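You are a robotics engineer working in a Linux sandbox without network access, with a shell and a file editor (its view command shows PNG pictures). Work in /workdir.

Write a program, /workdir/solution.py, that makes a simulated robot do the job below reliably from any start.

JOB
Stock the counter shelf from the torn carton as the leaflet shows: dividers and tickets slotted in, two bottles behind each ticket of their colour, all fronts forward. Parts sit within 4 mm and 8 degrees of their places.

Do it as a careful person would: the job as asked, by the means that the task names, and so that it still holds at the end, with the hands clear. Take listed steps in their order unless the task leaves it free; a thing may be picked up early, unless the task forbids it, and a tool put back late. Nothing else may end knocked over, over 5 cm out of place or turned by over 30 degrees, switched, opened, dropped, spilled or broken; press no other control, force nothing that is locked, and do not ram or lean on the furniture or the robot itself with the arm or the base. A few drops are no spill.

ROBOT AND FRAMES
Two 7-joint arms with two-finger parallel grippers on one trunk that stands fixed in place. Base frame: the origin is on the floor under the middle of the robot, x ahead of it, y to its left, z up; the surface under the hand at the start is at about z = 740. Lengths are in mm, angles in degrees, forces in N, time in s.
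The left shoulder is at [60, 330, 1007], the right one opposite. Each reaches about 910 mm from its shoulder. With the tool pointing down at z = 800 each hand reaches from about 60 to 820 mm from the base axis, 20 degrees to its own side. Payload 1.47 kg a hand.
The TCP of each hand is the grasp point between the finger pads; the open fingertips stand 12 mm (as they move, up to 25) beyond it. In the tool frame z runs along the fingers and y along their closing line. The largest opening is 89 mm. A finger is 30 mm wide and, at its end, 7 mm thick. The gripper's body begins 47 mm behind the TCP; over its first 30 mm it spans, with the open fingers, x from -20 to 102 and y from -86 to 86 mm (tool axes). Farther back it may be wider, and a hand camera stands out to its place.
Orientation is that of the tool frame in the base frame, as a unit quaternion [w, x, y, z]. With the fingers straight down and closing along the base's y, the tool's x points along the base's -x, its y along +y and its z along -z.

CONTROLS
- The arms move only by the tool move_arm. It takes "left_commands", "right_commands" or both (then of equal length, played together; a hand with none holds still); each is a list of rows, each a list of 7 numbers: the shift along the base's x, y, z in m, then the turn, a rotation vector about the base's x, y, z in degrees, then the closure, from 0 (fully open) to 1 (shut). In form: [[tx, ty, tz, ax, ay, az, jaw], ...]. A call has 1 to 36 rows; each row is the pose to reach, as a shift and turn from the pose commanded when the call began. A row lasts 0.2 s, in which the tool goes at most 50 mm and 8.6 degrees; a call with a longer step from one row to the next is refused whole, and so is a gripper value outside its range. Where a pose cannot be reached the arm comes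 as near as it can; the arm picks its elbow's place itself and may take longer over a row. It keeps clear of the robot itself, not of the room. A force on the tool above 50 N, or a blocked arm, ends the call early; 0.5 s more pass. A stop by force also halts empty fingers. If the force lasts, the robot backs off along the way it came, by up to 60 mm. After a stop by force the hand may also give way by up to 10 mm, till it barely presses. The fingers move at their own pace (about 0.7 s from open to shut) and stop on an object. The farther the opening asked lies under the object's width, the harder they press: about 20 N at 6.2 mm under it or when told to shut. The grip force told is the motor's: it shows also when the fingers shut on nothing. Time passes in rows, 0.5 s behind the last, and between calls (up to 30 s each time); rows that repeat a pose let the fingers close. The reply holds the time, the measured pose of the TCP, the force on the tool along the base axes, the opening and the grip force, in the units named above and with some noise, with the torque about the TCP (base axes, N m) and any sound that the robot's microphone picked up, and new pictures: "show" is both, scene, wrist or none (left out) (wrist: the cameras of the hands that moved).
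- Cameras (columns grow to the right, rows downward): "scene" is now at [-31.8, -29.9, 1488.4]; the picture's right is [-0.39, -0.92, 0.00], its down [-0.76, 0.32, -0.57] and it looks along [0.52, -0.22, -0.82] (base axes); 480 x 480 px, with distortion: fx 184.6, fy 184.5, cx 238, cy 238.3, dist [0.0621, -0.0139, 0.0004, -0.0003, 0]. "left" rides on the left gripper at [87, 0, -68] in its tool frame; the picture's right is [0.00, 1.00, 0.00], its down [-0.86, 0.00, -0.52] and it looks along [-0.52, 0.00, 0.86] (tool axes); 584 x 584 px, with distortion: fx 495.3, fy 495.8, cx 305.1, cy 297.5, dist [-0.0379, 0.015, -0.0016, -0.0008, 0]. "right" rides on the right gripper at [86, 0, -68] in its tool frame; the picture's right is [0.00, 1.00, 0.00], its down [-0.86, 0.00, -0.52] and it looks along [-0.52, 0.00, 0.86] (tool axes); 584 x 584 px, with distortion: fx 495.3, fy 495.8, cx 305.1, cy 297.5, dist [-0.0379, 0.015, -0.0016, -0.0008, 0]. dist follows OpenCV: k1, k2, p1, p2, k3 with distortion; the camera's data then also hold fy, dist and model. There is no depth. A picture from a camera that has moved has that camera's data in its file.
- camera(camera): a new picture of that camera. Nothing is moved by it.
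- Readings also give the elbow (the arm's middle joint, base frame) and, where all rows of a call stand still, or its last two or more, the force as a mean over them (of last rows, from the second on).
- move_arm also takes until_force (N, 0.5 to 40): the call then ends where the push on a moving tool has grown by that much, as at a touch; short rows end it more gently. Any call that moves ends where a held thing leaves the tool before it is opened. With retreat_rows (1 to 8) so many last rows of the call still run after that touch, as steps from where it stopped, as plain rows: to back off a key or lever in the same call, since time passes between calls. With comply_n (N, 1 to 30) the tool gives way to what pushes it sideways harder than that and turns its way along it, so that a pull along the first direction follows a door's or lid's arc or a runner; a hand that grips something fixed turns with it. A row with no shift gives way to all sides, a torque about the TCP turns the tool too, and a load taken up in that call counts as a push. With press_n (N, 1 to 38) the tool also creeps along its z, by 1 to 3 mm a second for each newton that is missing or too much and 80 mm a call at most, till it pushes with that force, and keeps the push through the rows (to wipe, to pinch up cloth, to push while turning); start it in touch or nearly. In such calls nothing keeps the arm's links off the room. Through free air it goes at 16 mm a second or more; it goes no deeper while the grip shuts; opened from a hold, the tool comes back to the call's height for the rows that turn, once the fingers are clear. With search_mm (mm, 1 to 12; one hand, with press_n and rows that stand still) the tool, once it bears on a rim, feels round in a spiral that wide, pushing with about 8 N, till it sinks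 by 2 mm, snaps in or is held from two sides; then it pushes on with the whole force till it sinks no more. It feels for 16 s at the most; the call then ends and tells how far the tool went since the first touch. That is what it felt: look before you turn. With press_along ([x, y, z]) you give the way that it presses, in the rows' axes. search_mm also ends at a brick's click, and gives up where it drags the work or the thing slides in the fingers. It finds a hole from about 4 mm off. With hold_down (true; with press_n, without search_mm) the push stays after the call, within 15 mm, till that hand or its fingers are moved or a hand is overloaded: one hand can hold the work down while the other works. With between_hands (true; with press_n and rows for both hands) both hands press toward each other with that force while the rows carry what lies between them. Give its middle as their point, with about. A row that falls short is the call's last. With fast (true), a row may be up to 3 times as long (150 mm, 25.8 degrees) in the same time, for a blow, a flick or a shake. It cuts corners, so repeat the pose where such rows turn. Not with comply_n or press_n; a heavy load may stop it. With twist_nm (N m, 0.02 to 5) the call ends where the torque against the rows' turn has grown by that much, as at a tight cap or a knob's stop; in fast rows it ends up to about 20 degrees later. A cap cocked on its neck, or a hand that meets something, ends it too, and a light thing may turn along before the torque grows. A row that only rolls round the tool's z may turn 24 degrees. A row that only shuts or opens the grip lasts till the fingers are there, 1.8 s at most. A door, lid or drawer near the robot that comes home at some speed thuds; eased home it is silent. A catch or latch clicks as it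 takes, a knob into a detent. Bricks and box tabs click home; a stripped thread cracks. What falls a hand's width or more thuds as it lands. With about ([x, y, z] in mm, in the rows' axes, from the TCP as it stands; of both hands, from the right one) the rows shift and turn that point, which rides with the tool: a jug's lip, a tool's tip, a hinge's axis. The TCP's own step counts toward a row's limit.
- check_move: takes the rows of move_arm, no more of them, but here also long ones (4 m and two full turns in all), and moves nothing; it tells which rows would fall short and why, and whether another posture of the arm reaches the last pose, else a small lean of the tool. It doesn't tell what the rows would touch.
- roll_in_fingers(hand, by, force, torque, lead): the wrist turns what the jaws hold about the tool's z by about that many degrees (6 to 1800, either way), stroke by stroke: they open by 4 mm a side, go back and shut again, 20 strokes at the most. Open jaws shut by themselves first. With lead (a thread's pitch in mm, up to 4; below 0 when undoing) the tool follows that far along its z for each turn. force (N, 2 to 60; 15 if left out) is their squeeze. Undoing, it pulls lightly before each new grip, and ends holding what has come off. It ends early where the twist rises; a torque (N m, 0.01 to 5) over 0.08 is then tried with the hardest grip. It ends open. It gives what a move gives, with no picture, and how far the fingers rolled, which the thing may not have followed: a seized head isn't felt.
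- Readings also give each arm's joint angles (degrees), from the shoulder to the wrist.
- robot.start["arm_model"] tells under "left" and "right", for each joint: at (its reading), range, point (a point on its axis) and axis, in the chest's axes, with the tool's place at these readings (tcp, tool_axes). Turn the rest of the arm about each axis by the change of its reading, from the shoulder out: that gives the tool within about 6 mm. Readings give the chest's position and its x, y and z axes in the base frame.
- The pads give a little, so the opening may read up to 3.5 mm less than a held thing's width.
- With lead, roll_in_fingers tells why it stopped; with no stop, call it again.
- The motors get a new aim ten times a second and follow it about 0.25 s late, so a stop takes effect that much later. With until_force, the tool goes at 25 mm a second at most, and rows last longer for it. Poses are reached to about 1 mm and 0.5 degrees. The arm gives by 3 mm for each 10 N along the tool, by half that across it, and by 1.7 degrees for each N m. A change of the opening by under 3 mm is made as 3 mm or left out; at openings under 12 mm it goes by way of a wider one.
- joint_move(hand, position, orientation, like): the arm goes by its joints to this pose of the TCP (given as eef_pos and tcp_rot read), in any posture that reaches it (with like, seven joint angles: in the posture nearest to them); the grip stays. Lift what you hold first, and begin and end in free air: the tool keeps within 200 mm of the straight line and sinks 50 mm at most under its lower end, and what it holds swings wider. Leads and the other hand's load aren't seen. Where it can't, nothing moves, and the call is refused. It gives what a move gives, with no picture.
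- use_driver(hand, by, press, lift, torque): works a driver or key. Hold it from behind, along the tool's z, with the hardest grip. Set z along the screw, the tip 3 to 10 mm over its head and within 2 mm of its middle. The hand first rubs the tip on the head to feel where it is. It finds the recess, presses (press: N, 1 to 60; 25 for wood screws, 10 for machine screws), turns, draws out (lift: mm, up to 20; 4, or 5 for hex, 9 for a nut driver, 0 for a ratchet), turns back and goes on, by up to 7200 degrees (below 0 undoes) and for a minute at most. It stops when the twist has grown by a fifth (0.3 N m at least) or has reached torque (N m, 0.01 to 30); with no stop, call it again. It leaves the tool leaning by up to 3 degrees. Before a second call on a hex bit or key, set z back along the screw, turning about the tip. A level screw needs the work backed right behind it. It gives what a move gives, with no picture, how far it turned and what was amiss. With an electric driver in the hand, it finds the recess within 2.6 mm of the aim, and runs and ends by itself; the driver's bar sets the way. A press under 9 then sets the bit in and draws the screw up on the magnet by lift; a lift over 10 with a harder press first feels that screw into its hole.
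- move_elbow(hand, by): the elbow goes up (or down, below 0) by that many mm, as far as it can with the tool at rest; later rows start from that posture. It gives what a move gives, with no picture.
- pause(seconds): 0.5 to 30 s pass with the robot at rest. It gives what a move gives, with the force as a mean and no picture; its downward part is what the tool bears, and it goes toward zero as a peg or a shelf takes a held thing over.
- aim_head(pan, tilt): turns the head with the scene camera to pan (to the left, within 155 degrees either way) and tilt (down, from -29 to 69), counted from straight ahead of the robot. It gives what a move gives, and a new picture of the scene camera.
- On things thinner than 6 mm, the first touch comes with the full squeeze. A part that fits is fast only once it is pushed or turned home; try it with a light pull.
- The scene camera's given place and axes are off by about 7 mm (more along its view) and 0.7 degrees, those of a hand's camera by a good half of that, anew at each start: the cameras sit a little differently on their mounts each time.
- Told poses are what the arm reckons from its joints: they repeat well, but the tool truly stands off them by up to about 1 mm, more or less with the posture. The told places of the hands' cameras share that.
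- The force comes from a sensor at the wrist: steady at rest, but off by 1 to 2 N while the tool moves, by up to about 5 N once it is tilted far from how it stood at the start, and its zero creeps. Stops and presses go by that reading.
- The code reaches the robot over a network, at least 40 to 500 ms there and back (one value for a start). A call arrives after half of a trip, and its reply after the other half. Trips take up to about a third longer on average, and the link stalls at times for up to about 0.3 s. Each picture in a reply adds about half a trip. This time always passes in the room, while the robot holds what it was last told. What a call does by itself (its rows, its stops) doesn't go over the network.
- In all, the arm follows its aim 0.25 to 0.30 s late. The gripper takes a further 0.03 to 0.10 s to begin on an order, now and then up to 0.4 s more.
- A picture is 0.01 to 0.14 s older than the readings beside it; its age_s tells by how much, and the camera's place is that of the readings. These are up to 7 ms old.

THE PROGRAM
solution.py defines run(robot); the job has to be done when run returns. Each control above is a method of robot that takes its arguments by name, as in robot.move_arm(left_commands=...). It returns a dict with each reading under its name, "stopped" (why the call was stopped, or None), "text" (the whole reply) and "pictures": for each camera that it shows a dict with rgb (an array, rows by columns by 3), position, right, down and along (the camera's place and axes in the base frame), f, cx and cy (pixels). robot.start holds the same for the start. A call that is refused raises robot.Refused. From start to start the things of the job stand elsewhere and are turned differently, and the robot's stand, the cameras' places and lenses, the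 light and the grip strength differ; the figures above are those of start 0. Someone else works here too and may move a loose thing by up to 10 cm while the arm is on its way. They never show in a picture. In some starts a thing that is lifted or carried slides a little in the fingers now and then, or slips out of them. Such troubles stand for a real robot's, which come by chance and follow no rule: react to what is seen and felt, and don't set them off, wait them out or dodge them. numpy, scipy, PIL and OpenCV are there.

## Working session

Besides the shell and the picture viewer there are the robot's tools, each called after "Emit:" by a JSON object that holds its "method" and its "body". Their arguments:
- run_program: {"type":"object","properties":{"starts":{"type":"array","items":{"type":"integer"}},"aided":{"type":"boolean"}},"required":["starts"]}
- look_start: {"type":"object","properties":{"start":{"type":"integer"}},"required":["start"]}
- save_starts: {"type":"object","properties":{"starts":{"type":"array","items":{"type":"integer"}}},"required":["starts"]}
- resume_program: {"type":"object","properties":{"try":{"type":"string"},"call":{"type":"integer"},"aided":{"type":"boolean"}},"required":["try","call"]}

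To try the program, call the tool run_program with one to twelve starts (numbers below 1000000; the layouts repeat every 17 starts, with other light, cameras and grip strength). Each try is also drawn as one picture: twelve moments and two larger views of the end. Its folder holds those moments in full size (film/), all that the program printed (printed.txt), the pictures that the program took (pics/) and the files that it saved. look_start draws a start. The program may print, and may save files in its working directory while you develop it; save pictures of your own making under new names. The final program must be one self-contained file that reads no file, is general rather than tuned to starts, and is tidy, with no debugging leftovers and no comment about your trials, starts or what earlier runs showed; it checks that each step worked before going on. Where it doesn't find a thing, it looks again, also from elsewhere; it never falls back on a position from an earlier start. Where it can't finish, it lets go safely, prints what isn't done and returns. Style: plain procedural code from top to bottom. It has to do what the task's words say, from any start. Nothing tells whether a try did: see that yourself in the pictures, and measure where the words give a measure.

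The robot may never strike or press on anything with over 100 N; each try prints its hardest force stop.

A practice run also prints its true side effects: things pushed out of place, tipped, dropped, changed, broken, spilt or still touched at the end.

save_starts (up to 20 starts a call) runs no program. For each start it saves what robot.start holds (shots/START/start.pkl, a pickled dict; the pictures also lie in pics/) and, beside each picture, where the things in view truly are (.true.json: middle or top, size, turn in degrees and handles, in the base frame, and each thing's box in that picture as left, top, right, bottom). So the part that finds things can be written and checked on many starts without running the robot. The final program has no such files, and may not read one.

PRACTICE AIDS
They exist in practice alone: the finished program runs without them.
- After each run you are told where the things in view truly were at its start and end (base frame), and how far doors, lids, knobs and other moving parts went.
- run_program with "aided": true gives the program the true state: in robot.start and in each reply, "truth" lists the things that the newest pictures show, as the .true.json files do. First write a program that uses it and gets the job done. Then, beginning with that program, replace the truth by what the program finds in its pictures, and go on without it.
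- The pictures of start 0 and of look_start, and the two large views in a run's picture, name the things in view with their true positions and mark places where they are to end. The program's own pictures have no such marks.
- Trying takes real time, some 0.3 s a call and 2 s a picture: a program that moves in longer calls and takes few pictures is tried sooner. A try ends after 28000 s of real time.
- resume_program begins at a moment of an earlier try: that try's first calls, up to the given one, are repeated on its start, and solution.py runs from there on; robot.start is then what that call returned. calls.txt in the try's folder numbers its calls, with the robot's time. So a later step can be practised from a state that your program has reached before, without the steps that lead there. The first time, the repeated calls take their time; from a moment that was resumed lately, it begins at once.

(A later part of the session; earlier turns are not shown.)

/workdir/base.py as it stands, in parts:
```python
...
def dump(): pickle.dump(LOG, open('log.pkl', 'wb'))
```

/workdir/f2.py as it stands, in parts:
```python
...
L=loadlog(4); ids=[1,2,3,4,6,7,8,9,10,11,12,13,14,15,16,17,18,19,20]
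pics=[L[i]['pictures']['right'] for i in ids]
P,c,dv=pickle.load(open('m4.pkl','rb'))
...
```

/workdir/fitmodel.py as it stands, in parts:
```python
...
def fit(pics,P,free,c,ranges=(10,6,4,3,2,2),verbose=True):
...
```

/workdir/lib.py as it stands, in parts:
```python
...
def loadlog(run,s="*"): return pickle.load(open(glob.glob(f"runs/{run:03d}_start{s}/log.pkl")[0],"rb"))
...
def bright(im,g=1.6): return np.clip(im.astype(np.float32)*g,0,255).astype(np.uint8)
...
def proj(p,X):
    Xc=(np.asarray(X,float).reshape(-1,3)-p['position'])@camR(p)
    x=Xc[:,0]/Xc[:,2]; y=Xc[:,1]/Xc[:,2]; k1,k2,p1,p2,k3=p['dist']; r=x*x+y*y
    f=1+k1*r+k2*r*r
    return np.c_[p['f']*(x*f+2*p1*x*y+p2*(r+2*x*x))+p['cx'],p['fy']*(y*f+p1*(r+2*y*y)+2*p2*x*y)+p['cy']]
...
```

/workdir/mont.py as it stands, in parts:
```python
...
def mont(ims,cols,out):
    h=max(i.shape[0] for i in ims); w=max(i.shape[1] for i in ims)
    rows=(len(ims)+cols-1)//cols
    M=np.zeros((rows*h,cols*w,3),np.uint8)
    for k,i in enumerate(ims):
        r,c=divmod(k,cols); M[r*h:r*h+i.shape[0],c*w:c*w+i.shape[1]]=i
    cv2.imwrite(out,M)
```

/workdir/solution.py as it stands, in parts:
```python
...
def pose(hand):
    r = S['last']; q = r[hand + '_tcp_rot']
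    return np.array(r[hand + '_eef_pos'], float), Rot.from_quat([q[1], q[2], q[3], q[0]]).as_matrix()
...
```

View /workdir/v/a.png

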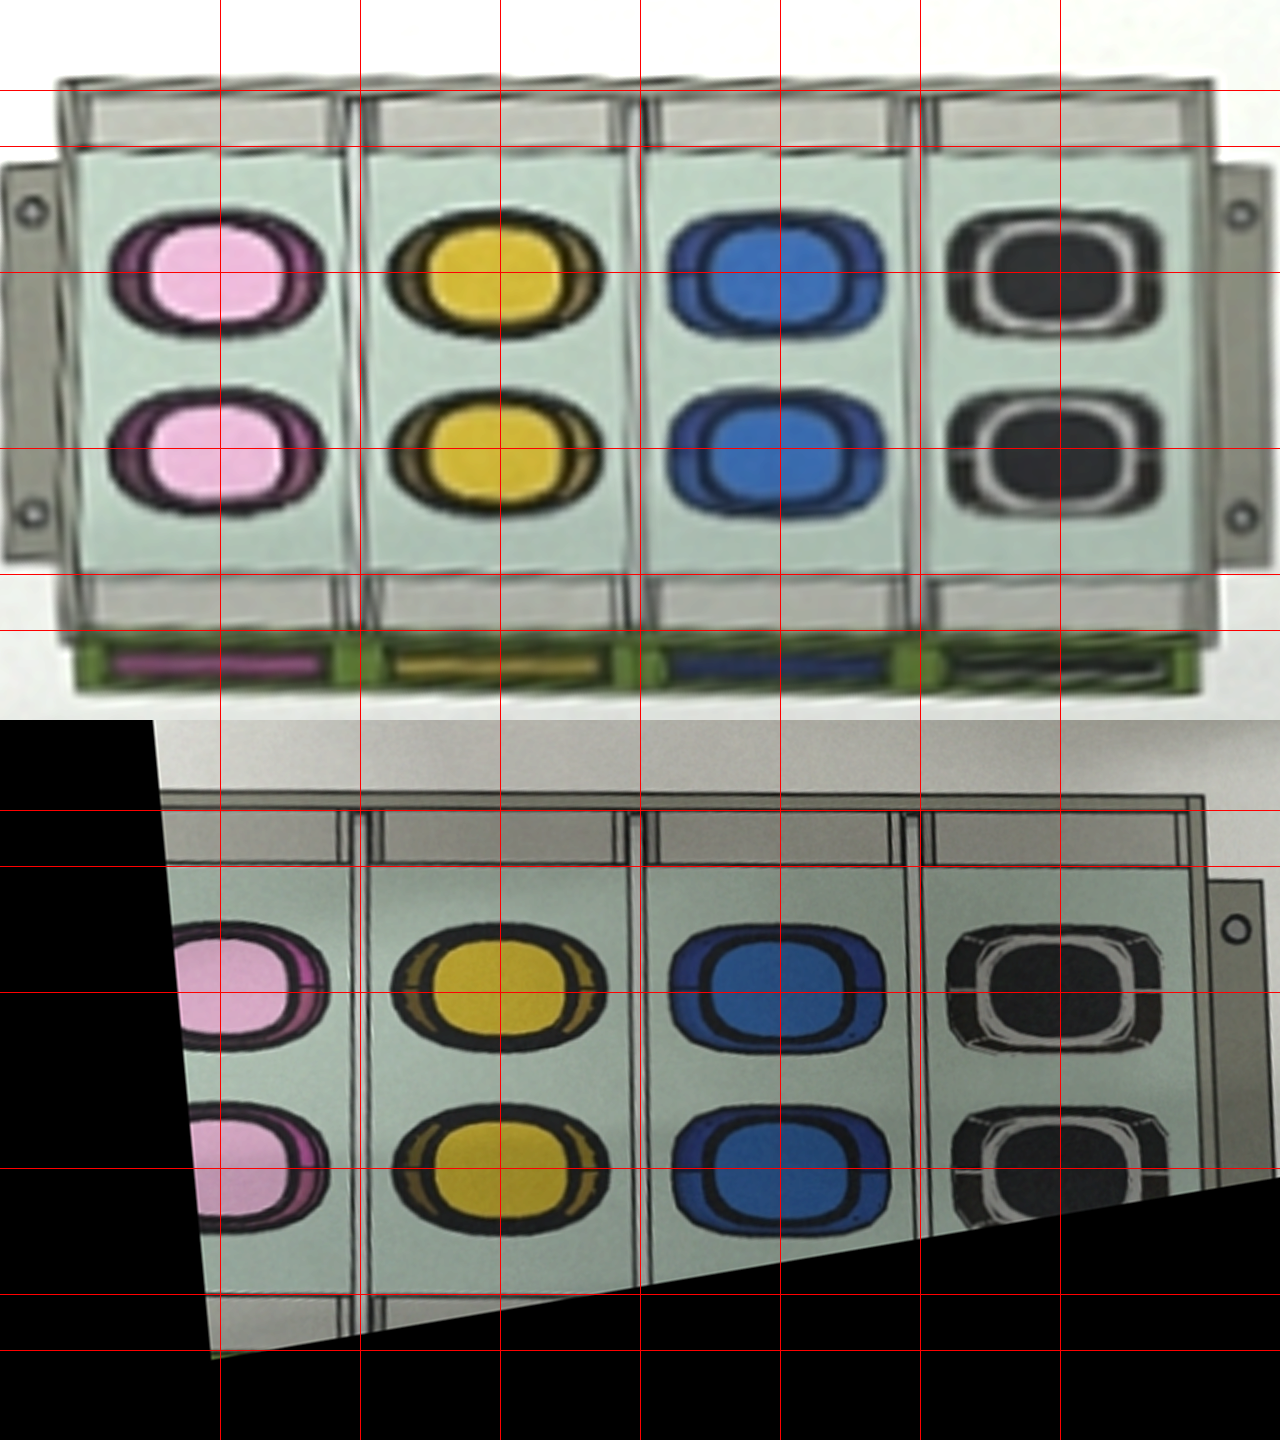

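```bash
cd /workdir; cat > f3.py <<'E'
from fitmodel import *
P,_,_=pickle.load(open('m4b.pkl','rb'))
cal={}
for s,(sx,sy) in {0:(615,-300),14:(565,-250),8:(615,-250)}.items():
    L=loadlog(5,s); pics=[L[i]['pictures']['right'] for i in range(1,6)]
    Q=dict(P); Q.update(sx=sx,sy=sy,rx=sx+20,ry=sy+300,z0=740,syaw=0,ryaw=0)
    Q,c,dv=fit(pics,Q,['sx','sy','rx','ry','z0'],np.zeros(6),(12,8,6,4,3,2,2),False)
    print(s,{k:round(float(Q[k]),2) for k in ['sx','sy','rx','ry','z0']},c.round(2),abs(dv).max().round(1)); cal[s]=c
pickle.dump(cal,open('cal5.pkl','wb'))
# fingers
from scipy.spatial.transform import Rotation as Rot
L=loadlog(4); out=[]
for i in (27,33,35,37):
    r=L[i]; p=L[i+1]['pictures']['left']; q=r['right_tcp_rot']; R=Rot.from_quat(q[1:]+q[:1]).as_matrix()
    yy,zz=np.meshgrid(np.arange(-90,90,.25),np.arange(-80,35,.25))
    X=np.stack([0*yy+12,-yy,zz],-1).reshape(-1,3)@R.T+r['right_eef_pos']
    uv=proj(p,X).reshape(*yy.shape,2).astype(np.float32)
    im=bright(cv2.remap(p['rgb'][...,::-1].copy(),uv[...,0],uv[...,1],cv2.INTER_CUBIC),2.5)
    for z in range(-80,35,20): cv2.line(im,(0,(z+80)*4),(720,(z+80)*4),(0,0,255),1); cv2.putText(im,str(z),(2,(z+80)*4+12),0,.5,(0,255,255),1)
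    for y in range(-80,81,20): cv2.line(im,((y+90)*4,0),((y+90)*4,460),(0,0,255),1)
    cv2.putText(im,str(r['right_gripper_width']),(600,440),0,.8,(0,255,255),2)
    out.append(im)
mont(out,2,'v/a.png')
E
python3 f3.py
```

```text
0 {'sx': 615.08, 'sy': -299.12, 'rx': 634.97, 'ry': 0.54, 'z0': 739.96} [ 2.58 -0.55 -0.82  0.22 -0.03 -0.21] 2.6
14 {'sx': 566.6, 'sy': -250.69, 'rx': 586.59, 'ry': 48.8, 'z0': 738.81} [-0.33 -0.43 -5.1   0.21  0.27  0.1 ] 2.8
8 {'sx': 614.73, 'sy': -251.8, 'rx': 634.6, 'ry': 47.69, 'z0': 739.63} [-1.86  4.16  6.14  0.12  0.08  0.05] 0.5/workdir/fitmodel.py:49: RuntimeWarning: divide by zero encountered in divide
  t0=(lo[None]-c)/d[:,None]; t1=(hi[None]-c)/d[:,None]
```

View /workdir/v/a.png

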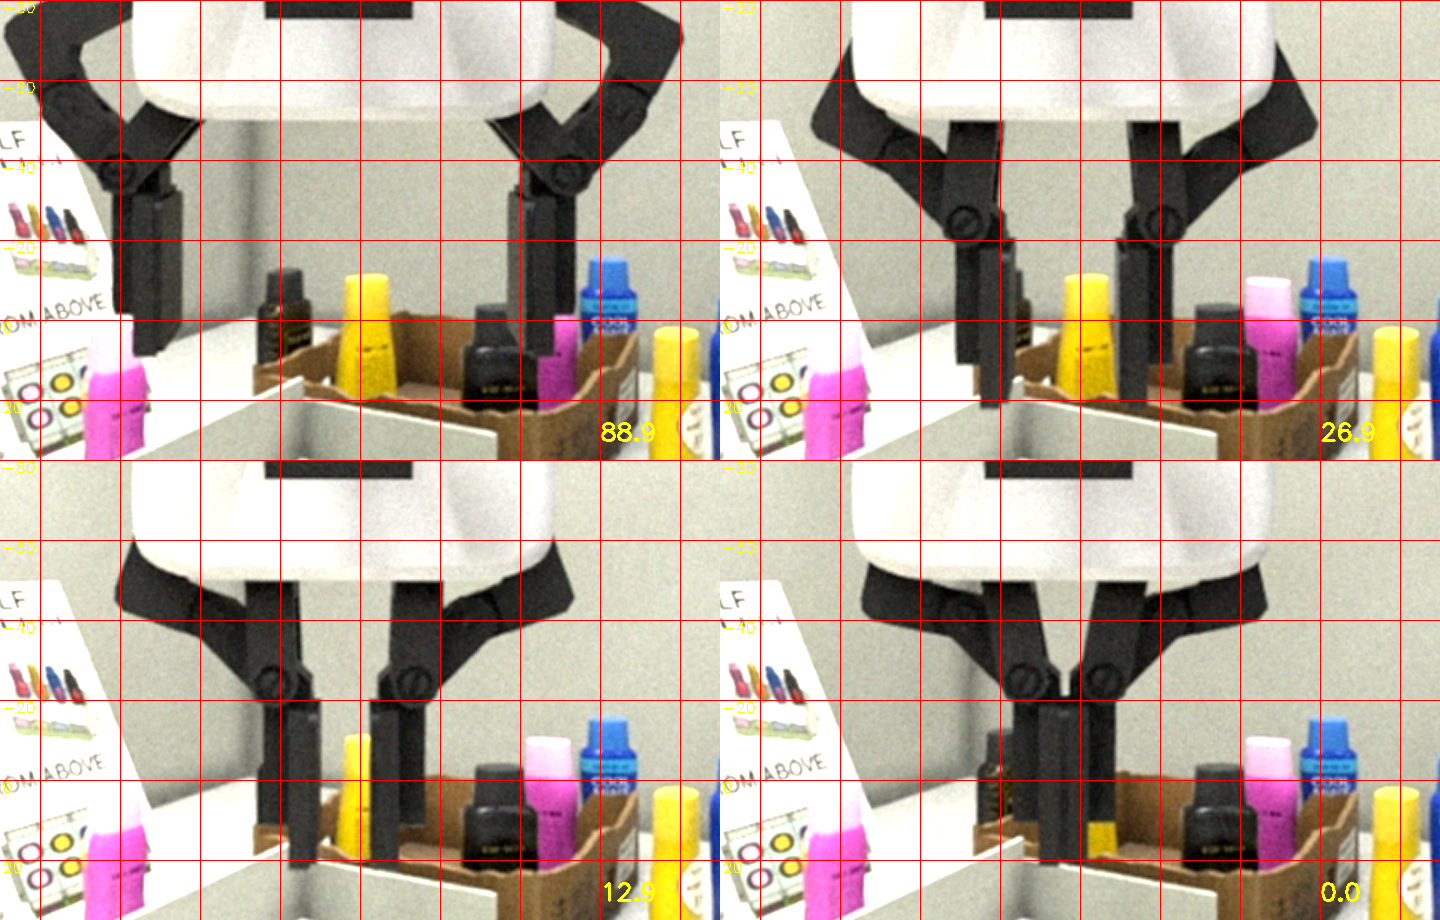

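```bash
cd /workdir; cat > exp_motion.py <<'E'
import numpy as np, cv2, pickle
from scipy.spatial.transform import Rotation as Rot
DOWN = np.diag([-1.0, 1.0, -1.0])
UP = np.array([0.0, 0.0, 1.0])
SHOULDER = np.array([60.0, -330.0, 1007.0])
SPAN = 632.0
S = {}
LOG = []
def turn(axis, deg): return Rot.from_rotvec(np.asarray(axis, float) * deg, degrees=True).as_matrix()
def heading(deg): return np.array([np.cos(np.radians(deg)), np.sin(np.radians(deg)), 0.0])
def tool(yaw, lean=0.0): return turn(UP, yaw) @ turn([0, -1, 0], lean) @ DOWN
def azimuth(p): return np.degrees(np.arctan2(p[1] - SHOULDER[1], p[0] - SHOULDER[0]))
def split(p, R):
    swing = Rot.align_vectors([R[:, 2]], [-UP])[0]
    flat = swing.inv().as_matrix() @ R @ DOWN
    mid = azimuth(p) - 155
    yaw = np.degrees(np.arctan2(flat[1, 0], flat[0, 0]))
    return mid + (yaw - mid + 180) % 360 - 180, swing.as_rotvec(degrees=True)
def stretch(p, R):
    d = p - 247 * R[:, 2] - SHOULDER
    a = d @ R[:, 2]
    return np.hypot(a, np.sqrt(max(d @ d - a * a, 0)) - 76)
def eased(p, R, below=0.0):
    pivot = p - UP * below
    axis = heading(azimuth(p) - 90)
    for lean in np.arange(0, 60, 0.5):
        Q = turn(axis, lean)
        if stretch(pivot + Q @ (p - pivot), Q @ R) <= SPAN: break
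    return pivot + Q @ (p - pivot), Q @ R
def measured(hand='right'):
    r = S['last']; w, x, y, z = r[hand + '_tcp_rot']
    return np.array(r[hand + '_eef_pos'], float), Rot.from_quat([x, y, z, w]).as_matrix()
def play(robot, poses, opening=None, step=40.0, hold=1, **options):
    if opening is not None: S['jaw'] = float(np.clip(1 - opening / 89.0, 0, 1))
    path = []; p0, R0 = S['pose']
    for p, R in poses:
        w = Rot.from_matrix(R @ R0.T).as_rotvec(degrees=True)
        n = int(max(1, np.ceil(np.linalg.norm(p - p0) / step), np.ceil(np.linalg.norm(w) / 8.2)))
        path += [(p0 + (p - p0) * k / n, turn(w, k / n) @ R0) for k in range(1, n + 1)]
        p0, R0 = p, R
    path += [path[-1]] * hold
    while path:
        part, path = path[:36], path[36:]
        p0, R0 = S['pose']
        rows = [[*map(float, (p - p0) / 1000), *map(float, Rot.from_matrix(R @ R0.T).as_rotvec(degrees=True)), S['jaw']] for p, R in part]
        opts = {k: v for k, v in options.items() if k != 'show' or not path}
        r = S['last'] = robot.move_arm(right_commands=rows, **opts)
        p1, R1 = measured()
        err = p1 - part[-1][0]
        S['pose'] = (p1, R1) if r['stopped'] or np.linalg.norm(err) > 5 else part[-1]
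        extra = [l for l in r['text'].split('\n') if not l.startswith(('left_', 'right_', 'chest', 'head', 'time_s', 'right joints'))]
        print(f"  t{r['time_s']} {np.round(part[-1][0],1)} err {np.round(err,1)} w{r['right_gripper_width']} g{r['right_grasp_force']} F{r['right_wrist_force']} T{r['right_ft_torque']} j{np.round(r['right_joint angles']).astype(int).tolist()} el{r['right_elbow'][2]}", r['stopped'] or '', extra or '')
        LOG.append(r)
        if r['stopped']: break
    return r
def line(a, b, below=0.0):
    (p0, R0), (p1, R1) = a, b
    (y0, s0), (y1, s1) = split(p0, R0), split(p1, R1)
    n = int(max(1, np.ceil(np.linalg.norm(p1 - p0) / 36), np.ceil((abs(y1 - y0) + np.linalg.norm(s1 - s0)) / 7.5)))
    return [eased(p0 + (p1 - p0) * t, turn(s0 + (s1 - s0) * t, 1) @ tool(y0 + (y1 - y0) * t), below) for t in np.arange(1, n + 1) / n]
def route(poses, below=0.0):
    out = []
    for a, b in zip(poses, poses[1:]): out += line(a, b, below)
    return out
def at(pose, z): return np.array([pose[0][0], pose[0][1], z]), pose[1]
def up(pose, dz): return pose[0] + UP * dz, pose[1]
E
cat exp_motion.py > solution.py; cat >> solution.py <<'E'
def truth(name): return [t for t in S['last'].get('truth', []) if name in t['name']]
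def near(name, p):
    T = truth(name)
    if not T: return None
    t = min(T, key=lambda t: np.linalg.norm(np.array(t['centre']) - p))
    return t
def show(name, p, tag):
    t = near(name, p)
    if t:
        P, R = measured()
        print(tag, name, t['centre'], t['yaw'], t['tilt'], 'in tool', np.round((np.array(t['centre']) - P) @ R, 1))
    return t
def travel(robot, goal, z=1000, opening=None, **kw):
    cur = S['pose']; z = max(z, goal[0][2])
    return play(robot, route([cur, at(cur, max(z, cur[0][2])), at(goal, z), goal]), opening, **kw)
def transfer(robot, name, pick, drop, opening, release, high, below, extra, entry):
    travel(robot, up(pick, 50), 960, opening, show='wrist')
    t = show(name, pick[0] - UP * below / 2, 'before')
    play(robot, route([S['pose'], pick]), step=20)
    play(robot, [pick], 0, hold=3, show='wrist')
    show(name, pick[0] - UP * below / 2, 'gripped')
    r = play(robot, route([pick, up(pick, 30)], below), step=8)
    if not r['stopped']:
        r = play(robot, route([up(pick, 30), at(pick, high), at(drop, high), up(drop, entry)], below), show='wrist')
    if r['stopped']:
        robot.pause(seconds=2)
        play(robot, route([S['pose'], at(S['pose'], 1050)]), 89, show='both')
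        show(name, S['pose'][0], 'LOST')
        return False
    show(name, drop[0] - UP * below / 2, 'carried')
    r = play(robot, [up(drop, -extra)], step=2, until_force=4, hold=0)
    print('seat', np.round(measured()[0] - drop[0], 1))
    play(robot, [S['pose']], release, hold=3)
    play(robot, route([S['pose'], up(S['pose'], 60)]), step=20, show='wrist')
    show(name, drop[0] - UP * below / 2, 'placed')
    print('wanted', np.round(drop[0], 1))
    return True
def leaned(point, depth, yaw, sign):
    for lean in range(0, 65, 1):
        R = tool(yaw, sign * lean)
        p = point - depth * R[:, 2]
        if stretch(p + UP * 30, R) <= SPAN: return p, R
    return None
def run(robot):
    S['last'] = robot.start; S['pose'] = measured(); S['jaw'] = 0.0
    d = max([t['centre'] for t in truth('divider')], key=lambda c: c[1])
    rack = np.array([d[0], d[1] - 100, 740.0]); shelf = rack + [-20, -300, 0]
    lp = measured('left')[0]
    robot.move_arm(left_commands=[[0, 0.03 * k, 0, 0, 0, 0, 0] for k in range(1, 10)])
    B = {}
    for dx, dy in ((-50, -50), (-50, -350), (-300, -350), (-300, -50)):
        p = shelf + [dx, dy, 400]
        travel(robot, (p, tool(azimuth(p) - 5, 0)), show='both')
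        for t in truth('shampoo'): B[tuple(t['centre'])] = t
        if truth('leaflet'): print('LEAFLET', np.array(truth('leaflet')[0]['centre']) - shelf, truth('leaflet')[0]['yaw'])
    print(robot.check_move(right_commands=[[0.7, 0, 0, 0, 0, 0, 0]])['text'])
    B = list(B.values()); print(len(B), 'bottles')
    spots = [np.array([x, y, 740.0]) for y in (100, 10) for x in (420, 330)]
    for b in B:
        c = np.array(b['centre']); top = c + UP * 67.5
        rel = c - shelf
        far = stretch(top + UP * 30, tool(0)) > SPAN
        if far or (-220 < rel[0] < -60 and abs(rel[1]) < 230):
            az = azimuth(c)
            best = None
            for yaw in (b['yaw'] + 90 * k for k in range(-6, 3)):
                if abs(yaw - az + 180) <= (45 if far else 90) and (far or (yaw - b['yaw']) % 180 == 0): best = yaw
            pick = leaned(top - UP * 12, 10, best, -1) or leaned(top - UP * 12, 10, az - 180, -1)
            spot = spots.pop(0) if spots else np.array([250, 10, 740.])
            Q = turn(UP, azimuth(spot) - az)
            drop = (spot + UP * 135 + Q @ (pick[0] - top), Q @ pick[1])
            print('STAGE', b['centre'], b['yaw'], np.round(split(*pick)[1]))
            if not transfer(robot, 'shampoo', pick, drop, 62, 62, pick[0][2] + 165, 135, 3, 12): return dump()
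            b.update(near('shampoo', spot + UP * 67))
    for k, y in enumerate((16, 58, 100)):
        top = rack + [0, y, 66]
        pick = leaned(top - UP * 12, 12, -180, -1)
        drop = (shelf + [0, -70 + 70 * k, 88] + pick[0] - top, pick[1])
        if not transfer(robot, 'divider', pick, drop, 22, 22, pick[0][2] + 120, 58, 3, 24): return dump()
    for x, y in ((-25, 105), (75, 35), (-75, -35), (25, -105)):
        top = rack + [x, -72, 51]
        pick = leaned(top - UP * 3, 16.5, -90, -1)
        drop = (shelf + [-76.5, y, 59] + pick[0] - top, pick[1])
        if not transfer(robot, 'ticket', pick, drop, 22, 14, pick[0][2] + 110, 43, 3, 24): return dump()
    for b, (x, y) in zip(B, [(x, y) for x in (22.5, -22.5) for y in (105, 35, -35, -105)]):
        c = np.array(b['centre']); top = c + UP * 67.5; az = azimuth(c)
        travel(robot, (top + UP * 90, tool(az - 150)), show='wrist')
        t = near('shampoo', c)
        if np.linalg.norm(np.array(t['centre']) - c) > 3: print('MOVED', c, t)
        b = t; top = np.array(b['centre']) + UP * 67.5
        yaw = az - 245 + (b['yaw'] - az + 245) % 180
        put = -90 if round(yaw - b['yaw']) % 360 == 0 else -270
        pick = (top + UP * 2, tool(yaw)); drop = (shelf + [x, y, 167], tool(put))
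        if not transfer(robot, 'shampoo', pick, drop, 50, 33, 1060, 135, 3, 12): return dump()
    travel(robot, (shelf + [-50, 0, 330], tool(0, 0)), opening=89, show='wrist')
    dump()
def dump(): pickle.dump(LOG, open('log.pkl', 'wb')); print('\n' * 3000)
E
```

```text
(no output)
```

Emit:
{"method": "run_program", "body": {"starts": [7], "aided": true}}

```text
start 7: the program ran to its end; ended at 40 s after 13 calls; force stops 0; side effects: none; picture: runs/006_start7/film.png
truly, at the start (base frame, mm): shelf divider middle [635.0, 250.0, 777.0], turned -90.0 degrees; shelf divider middle [635.0, 208.0, 777.0], turned -90.0 degrees; shelf divider middle [635.0, 166.0, 777.0], turned -90.0 degrees; shelf ticket middle [610.0, 78.0, 769.0], turned -90.0 degrees; travel shampoo middle [847.0, -424.0, 807.0], turned -81.0 degrees; travel shampoo middle [620.0, -545.0, 812.0], turned -117.0 degrees; shelf ticket middle [710.0, 78.0, 769.0], turned -90.0 degrees; travel shampoo middle [730.0, -420.0, 812.0], turned 50.0 degrees; travel shampoo middle [802.0, -24.0, 807.0], turned -90.0 degrees; shelf ticket middle [560.0, 78.0, 769.0], turned -90.0 degrees; travel shampoo middle [426.0, -205.0, 807.0], turned 99.0 degrees; travel shampoo middle [508.0, -219.0, 807.0], turned -116.0 degrees; shelf ticket middle [660.0, 78.0, 769.0], turned -90.0 degrees; travel shampoo middle [714.0, -551.0, 812.0], turned 175.0 degrees; travel shampoo middle [728.0, -137.0, 807.0], turned 155.0 degrees
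truly, at the end (base frame, mm): shelf divider middle [635.0, 250.0, 777.0], turned -90.0 degrees; shelf divider middle [635.0, 208.0, 777.0], turned -90.0 degrees; shelf divider middle [635.0, 166.0, 777.0], turned -90.0 degrees; shelf ticket middle [610.0, 78.0, 769.0], turned -90.0 degrees; travel shampoo middle [421.0, 100.0, 807.0], turned -24.0 degrees; travel shampoo middle [620.0, -545.0, 812.0], turned -117.0 degrees; shelf ticket middle [710.0, 78.0, 769.0], turned -90.0 degrees; travel shampoo middle [802.0, -24.0, 807.0], turned -90.0 degrees; shelf ticket middle [560.0, 78.0, 769.0], turned -90.0 degrees; travel shampoo middle [426.0, -205.0, 807.0], turned 99.0 degrees; travel shampoo middle [508.0, -219.0, 807.0], turned -116.0 degrees; shelf ticket middle [660.0, 78.0, 769.0], turned -90.0 degrees; travel shampoo middle [728.0, -137.0, 807.0], turned 155.0 degrees
```

```bash
cd /workdir; grep -v '^$' runs/006_start7/printed.txt | cut -c1-400
```

```text
  t5.4 [ 565. -200. 1140.] err [ 0.  -0.2  0.2] w88.8 g0.1 F[-0.4, 0.3, -0.2] T[-0.06, -0.06, 0.0] j[20, 12, -7, 74, 1, 95, -176] el1283.0  
  t8.8 [ 565. -500. 1140.] err [ 0.  -0.2  0.1] w88.8 g0.0 F[-0.5, 0.1, -0.1] T[-0.01, -0.07, -0.01] j[-16, 14, -3, 70, 1, 96, -176] el1277.8  
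  t11.7 [ 315. -500. 1140.] err [-0.3  0.1 -0.1] w88.8 g0.2 F[-0.2, -0.2, -0.3] T[0.04, -0.03, -0.01] j[-23, -31, -7, 117, -4, 94, -171] el1284.0  
  t15.1 [ 315. -200. 1140.] err [-0.2 -0.1 -0.1] w88.8 g0.1 F[-0.4, 0.1, -0.4] T[-0.03, -0.07, -0.01] j[42, -35, -9, 119, -5, 96, -168] el1276.0  
right hand would fall short: row 1 (row 1: joint 1, 7 at its end (1 is at the shoulder); short by 369.0 mm and 0.0 degrees; no clear posture reaches the last pose from here)
8 bottles
STAGE [847.0, -424.0, 807.0] -81.0 [  4. -24.   0.]
  t23.2 [ 843.  -424.6  921.6] err [-0.3  0.2 -0.3] w62.1 g0.1 F[-0.5, -0.2, -0.2] T[0.02, -0.08, 0.0] j[1, 57, -22, 50, 31, 54, -30] el1127.0  
before shampoo [847.0, -424.0, 807.0] -81.0 0 in tool [-43.6   0.6 105.7]
  t25.0 [ 843.  -424.6  871.6] err [-0.2  0.1 -0. ] w62.1 g0.1 F[-0.2, 0.1, 0.2] T[-0.02, -0.02, -0.02] j[2, 59, -21, 53, 31, 49, -31] el1113.8  
  t27.0 [ 843.  -424.6  871.6] err [0.  0.  0.5] w38.9 g28.0 F[-0.4, 0.0, 1.8] T[0.04, -0.1, -0.02] j[2, 59, -20, 53, 32, 49, -31] el1115.0  
gripped shampoo [847.0, -423.0, 808.0] -81.0 0 in tool [-22.3  -1.   60.2]
  t28.8 [ 843.  -424.6  901.6] err [-0.3 -0.5 -0.3] w38.9 g28.0 F[-0.3, 0.5, -0.7] T[-0.09, 0.0, -0.04] j[1, 58, -21, 50, 30, 53, -30] el1120.9  
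  t35.1 [418.3  96.3 884.1] err [ 0.7 -0.4 28.4] w0.0 g20.6 F[-0.6, 0.0, -0.2] T[-0.01, -0.09, -0.04] j[53, 7, -4, 126, 18, 24, -32] el1291.0 stopped in row 28 (right hand): the held thing left the tool; the commanded pose is now the measured one ['heard: thud', 'stopped in row 28 (right hand): the held thing left the tool; the commanded pose is now the measured one']
  t39.6 [ 419.    95.9 1050. ] err [-0.4 -0.2  0.9] w88.8 g0.1 F[-0.2, 0.1, -0.4] T[0.0, -0.03, -0.02] j[51, -2, -4, 114, 10, 45, -24] el1302.1  
LOST shampoo [421.0, 100.0, 807.0] -24.0 0 in tool [-9.66e+01  1.00e-01  2.24e+02]
```

```bash
cd /workdir; python3 - <<'E'
s=open('solution.py').read()
s=s.replace("135, 3, 12): return dump()","135, 3, 12): pass").replace("3, 24): return dump()","3, 24): pass").replace("azimuth(p) - 5, 0","azimuth(p) - 20, 0")
s=s.replace("        b = t; top","        if t['tilt'] > 20: continue\n        b = t; top")
s=s.replace("        show(name, S['pose'][0], 'LOST')","        show(name, S['pose'][0], 'LOST')\n        print([(t['centre'], t['yaw'], t['tilt']) for t in truth(name)])")
open('solution.py','w').write(s)
E
```

```text
(no output)
```

Emit:
{"method": "run_program", "body": {"starts": [7,1,2,3], "aided": true}}

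```text
start 7: the program ran to its end; ended at 479 s after 180 calls; force stops 1, the hardest at 50 N; side effects: travel black on the floor; picture: runs/007_start7/film.png
truly, at the start (base frame, mm): shelf divider middle [635.0, 250.0, 777.0], turned -90.0 degrees; shelf divider middle [635.0, 208.0, 777.0], turned -90.0 degrees; shelf divider middle [635.0, 166.0, 777.0], turned -90.0 degrees; shelf ticket middle [610.0, 78.0, 769.0], turned -90.0 degrees; travel shampoo middle [847.0, -424.0, 807.0], turned -81.0 degrees; travel shampoo middle [620.0, -545.0, 812.0], turned -117.0 degrees; shelf ticket middle [710.0, 78.0, 769.0], turned -90.0 degrees; travel shampoo middle [730.0, -420.0, 812.0], turned 50.0 degrees; travel shampoo middle [802.0, -24.0, 807.0], turned -90.0 degrees; shelf ticket middle [560.0, 78.0, 769.0], turned -90.0 degrees; travel shampoo middle [426.0, -205.0, 807.0], turned 99.0 degrees; travel shampoo middle [508.0, -219.0, 807.0], turned -116.0 degrees; shelf ticket middle [660.0, 78.0, 769.0], turned -90.0 degrees; travel shampoo middle [714.0, -551.0, 812.0], turned 175.0 degrees; travel shampoo middle [728.0, -137.0, 807.0], turned 155.0 degrees
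truly, at the end (base frame, mm): shelf divider middle [616.0, -78.0, 799.0], turned -90.0 degrees; shelf divider middle [616.0, -152.0, 799.0], turned -90.0 degrees; shelf divider middle [616.0, -220.0, 799.0], turned -90.0 degrees; shelf ticket middle [539.0, -45.0, 781.0], turned -90.0 degrees; travel shampoo middle [637.0, -44.0, 837.0], turned -89.0 degrees; travel shampoo middle [638.0, -114.0, 837.0], turned -88.0 degrees; shelf ticket middle [539.0, -115.0, 781.0], turned -90.0 degrees; travel shampoo middle [637.0, -184.0, 837.0], turned -90.0 degrees; travel shampoo middle [637.0, -255.0, 837.0], turned -88.0 degrees; shelf ticket middle [560.0, 77.0, 769.0], turned -89.0 degrees; travel shampoo middle [581.0, -257.0, 837.0], turned -90.0 degrees; travel shampoo middle [594.0, -112.0, 837.0], turned -98.0 degrees; shelf ticket middle [539.0, -255.0, 781.0], turned -90.0 degrees; travel shampoo middle [508.0, -233.0, 767.0], turned 180.0 degrees

start 1: the program ran to its end; ended at 402 s after 151 calls; force stops 0; side effects: none; picture: runs/007_start1/film.png
truly, at the start (base frame, mm): shelf divider middle [585.0, 150.0, 777.0], turned -90.0 degrees; shelf divider middle [585.0, 108.0, 777.0], turned -90.0 degrees; shelf divider middle [585.0, 66.0, 777.0], turned -90.0 degrees; shelf ticket middle [560.0, -22.0, 769.0], turned -90.0 degrees; travel shampoo middle [709.0, -374.0, 807.0], turned 167.0 degrees; travel shampoo middle [574.0, -609.0, 812.0], turned 27.0 degrees; shelf ticket middle [660.0, -22.0, 769.0], turned -90.0 degrees; travel shampoo middle [503.0, -425.0, 808.0], turned 31.0 degrees; travel shampoo middle [377.0, -513.0, 807.0], turned 56.0 degrees; shelf ticket middle [510.0, -22.0, 769.0], turned -90.0 degrees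; travel shampoo middle [658.0, -642.0, 812.0], turned 106.0 degrees; shelf ticket middle [610.0, -22.0, 769.0], turned -90.0 degrees; travel shampoo middle [696.0, -294.0, 807.0], turned -118.0 degrees; travel shampoo middle [680.0, -213.0, 807.0], turned -85.0 degrees
truly, at the end (base frame, mm): shelf divider middle [565.0, -181.0, 799.0], turned -90.0 degrees; shelf divider middle [564.0, -250.0, 799.0], turned -90.0 degrees; shelf divider middle [564.0, -320.0, 799.0], turned -90.0 degrees; shelf ticket middle [489.0, -144.0, 781.0], turned -90.0 degrees; travel shampoo middle [587.0, -146.0, 837.0], turned -91.0 degrees; travel shampoo middle [588.0, -217.0, 837.0], turned -90.0 degrees; shelf ticket middle [489.0, -215.0, 781.0], turned -90.0 degrees; travel shampoo middle [588.0, -287.0, 837.0], turned -90.0 degrees; travel shampoo middle [588.0, -356.0, 837.0], turned -89.0 degrees; shelf ticket middle [489.0, -285.0, 781.0], turned -90.0 degrees; travel shampoo middle [545.0, -145.0, 837.0], turned -89.0 degrees; travel shampoo middle [542.0, -218.0, 837.0], turned -90.0 degrees; shelf ticket middle [489.0, -355.0, 781.0], turned -90.0 degrees; travel shampoo middle [543.0, -284.0, 837.0], turned -90.0 degrees; travel shampoo middle [543.0, -355.0, 837.0], turned -89.0 degrees

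start 2: the program ran to its end; ended at 488 s after 166 calls; force stops 0; side effects: none; picture: runs/007_start2/film.png
truly, at the start (base frame, mm): shelf divider middle [635.0, 100.0, 777.0], turned -90.0 degrees; shelf divider middle [635.0, 58.0, 777.0], turned -90.0 degrees; shelf divider middle [635.0, 16.0, 777.0], turned -90.0 degrees; shelf ticket middle [610.0, -72.0, 769.0], turned -90.0 degrees; travel shampoo middle [791.0, -373.0, 807.0], turned 86.0 degrees; travel shampoo middle [581.0, -646.0, 812.0], turned 8.0 degrees; shelf ticket middle [710.0, -72.0, 769.0], turned -90.0 degrees; travel shampoo middle [715.0, -584.0, 812.0], turned 56.0 degrees; travel shampoo middle [459.0, -543.0, 807.0], turned -95.0 degrees; shelf ticket middle [560.0, -72.0, 769.0], turned -90.0 degrees; travel shampoo middle [441.0, -684.0, 807.0], turned -109.0 degrees; travel shampoo middle [575.0, -801.0, 807.0], turned -151.0 degrees; shelf ticket middle [660.0, -72.0, 769.0], turned -90.0 degrees; travel shampoo middle [581.0, -539.0, 812.0], turned 36.0 degrees; travel shampoo middle [807.0, -600.0, 807.0], turned -94.0 degrees
truly, at the end (base frame, mm): shelf divider middle [615.0, -229.0, 799.0], turned -90.0 degrees; shelf divider middle [615.0, -300.0, 799.0], turned -90.0 degrees; shelf divider middle [637.0, -20.0, 757.0], turned -90.0 degrees; shelf ticket middle [539.0, -195.0, 781.0], turned -90.0 degrees; travel shampoo middle [592.0, -265.0, 837.0], turned -89.0 degrees; travel shampoo middle [637.0, -266.0, 837.0], turned -90.0 degrees; shelf ticket middle [539.0, -264.0, 781.0], turned -90.0 degrees; travel shampoo middle [638.0, -335.0, 837.0], turned -90.0 degrees; travel shampoo middle [637.0, -405.0, 837.0], turned -90.0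 degrees; shelf ticket middle [540.0, -335.0, 782.0], turned -90.0 degrees; travel shampoo middle [593.0, -194.0, 837.0], turned -90.0 degrees; travel shampoo middle [353.0, -107.0, 755.0], turned -123.0 degrees; shelf ticket middle [539.0, -405.0, 781.0], turned -90.0 degrees; travel shampoo middle [592.0, -335.0, 837.0], turned -91.0 degrees; travel shampoo middle [592.0, -405.0, 837.0], turned -90.0 degrees; shelf leaflet middle [947.0, -309.0, 873.0], turned -90.0 degrees

start 3: the program ran to its end; ended at 422 s after 150 calls; force stops 0; side effects: none; picture: runs/007_start3/film.png
truly, at the start (base frame, mm): shelf divider middle [585.0, 150.0, 777.0], turned -90.0 degrees; shelf divider middle [585.0, 108.0, 777.0], turned -90.0 degrees; shelf divider middle [585.0, 66.0, 777.0], turned -90.0 degrees; shelf ticket middle [560.0, -22.0, 769.0], turned -90.0 degrees; travel shampoo middle [558.0, -586.0, 812.0], turned -175.0 degrees; travel shampoo middle [574.0, -661.0, 812.0], turned -46.0 degrees; shelf ticket middle [660.0, -22.0, 769.0], turned -90.0 degrees; travel shampoo middle [735.0, -220.0, 807.0], turned -45.0 degrees; shelf ticket middle [510.0, -22.0, 769.0], turned -90.0 degrees; travel shampoo middle [383.0, -657.0, 807.0], turned 174.0 degrees; travel shampoo middle [705.0, -398.0, 807.0], turned -82.0 degrees; shelf ticket middle [610.0, -22.0, 769.0], turned -90.0 degrees; travel shampoo middle [676.0, -647.0, 812.0], turned 79.0 degrees; travel shampoo middle [415.0, -547.0, 807.0], turned 176.0 degrees
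truly, at the end (base frame, mm): shelf divider middle [566.0, -180.0, 799.0], turned -90.0 degrees; shelf divider middle [565.0, -250.0, 799.0], turned -90.0 degrees; shelf divider middle [566.0, -320.0, 799.0], turned -90.0 degrees; shelf ticket middle [489.0, -144.0, 781.0], turned -90.0 degrees; travel shampoo middle [586.0, -144.0, 837.0], turned -91.0 degrees; travel shampoo middle [587.0, -216.0, 837.0], turned -90.0 degrees; shelf ticket middle [489.0, -215.0, 781.0], turned -90.0 degrees; travel shampoo middle [588.0, -285.0, 837.0], turned -90.0 degrees; travel shampoo middle [588.0, -356.0, 837.0], turned -90.0 degrees; shelf ticket middle [489.0, -285.0, 781.0], turned -90.0 degrees; travel shampoo middle [544.0, -145.0, 837.0], turned -90.0 degrees; travel shampoo middle [542.0, -215.0, 837.0], turned -90.0 degrees; shelf ticket middle [489.0, -354.0, 781.0], turned -90.0 degrees; travel shampoo middle [331.0, 100.0, 807.0], turned 164.0 degrees; travel shampoo middle [543.0, -355.0, 837.0], turned -90.0 degrees; shelf leaflet middle [886.0, -234.0, 873.0], turned -90.0 degrees
```

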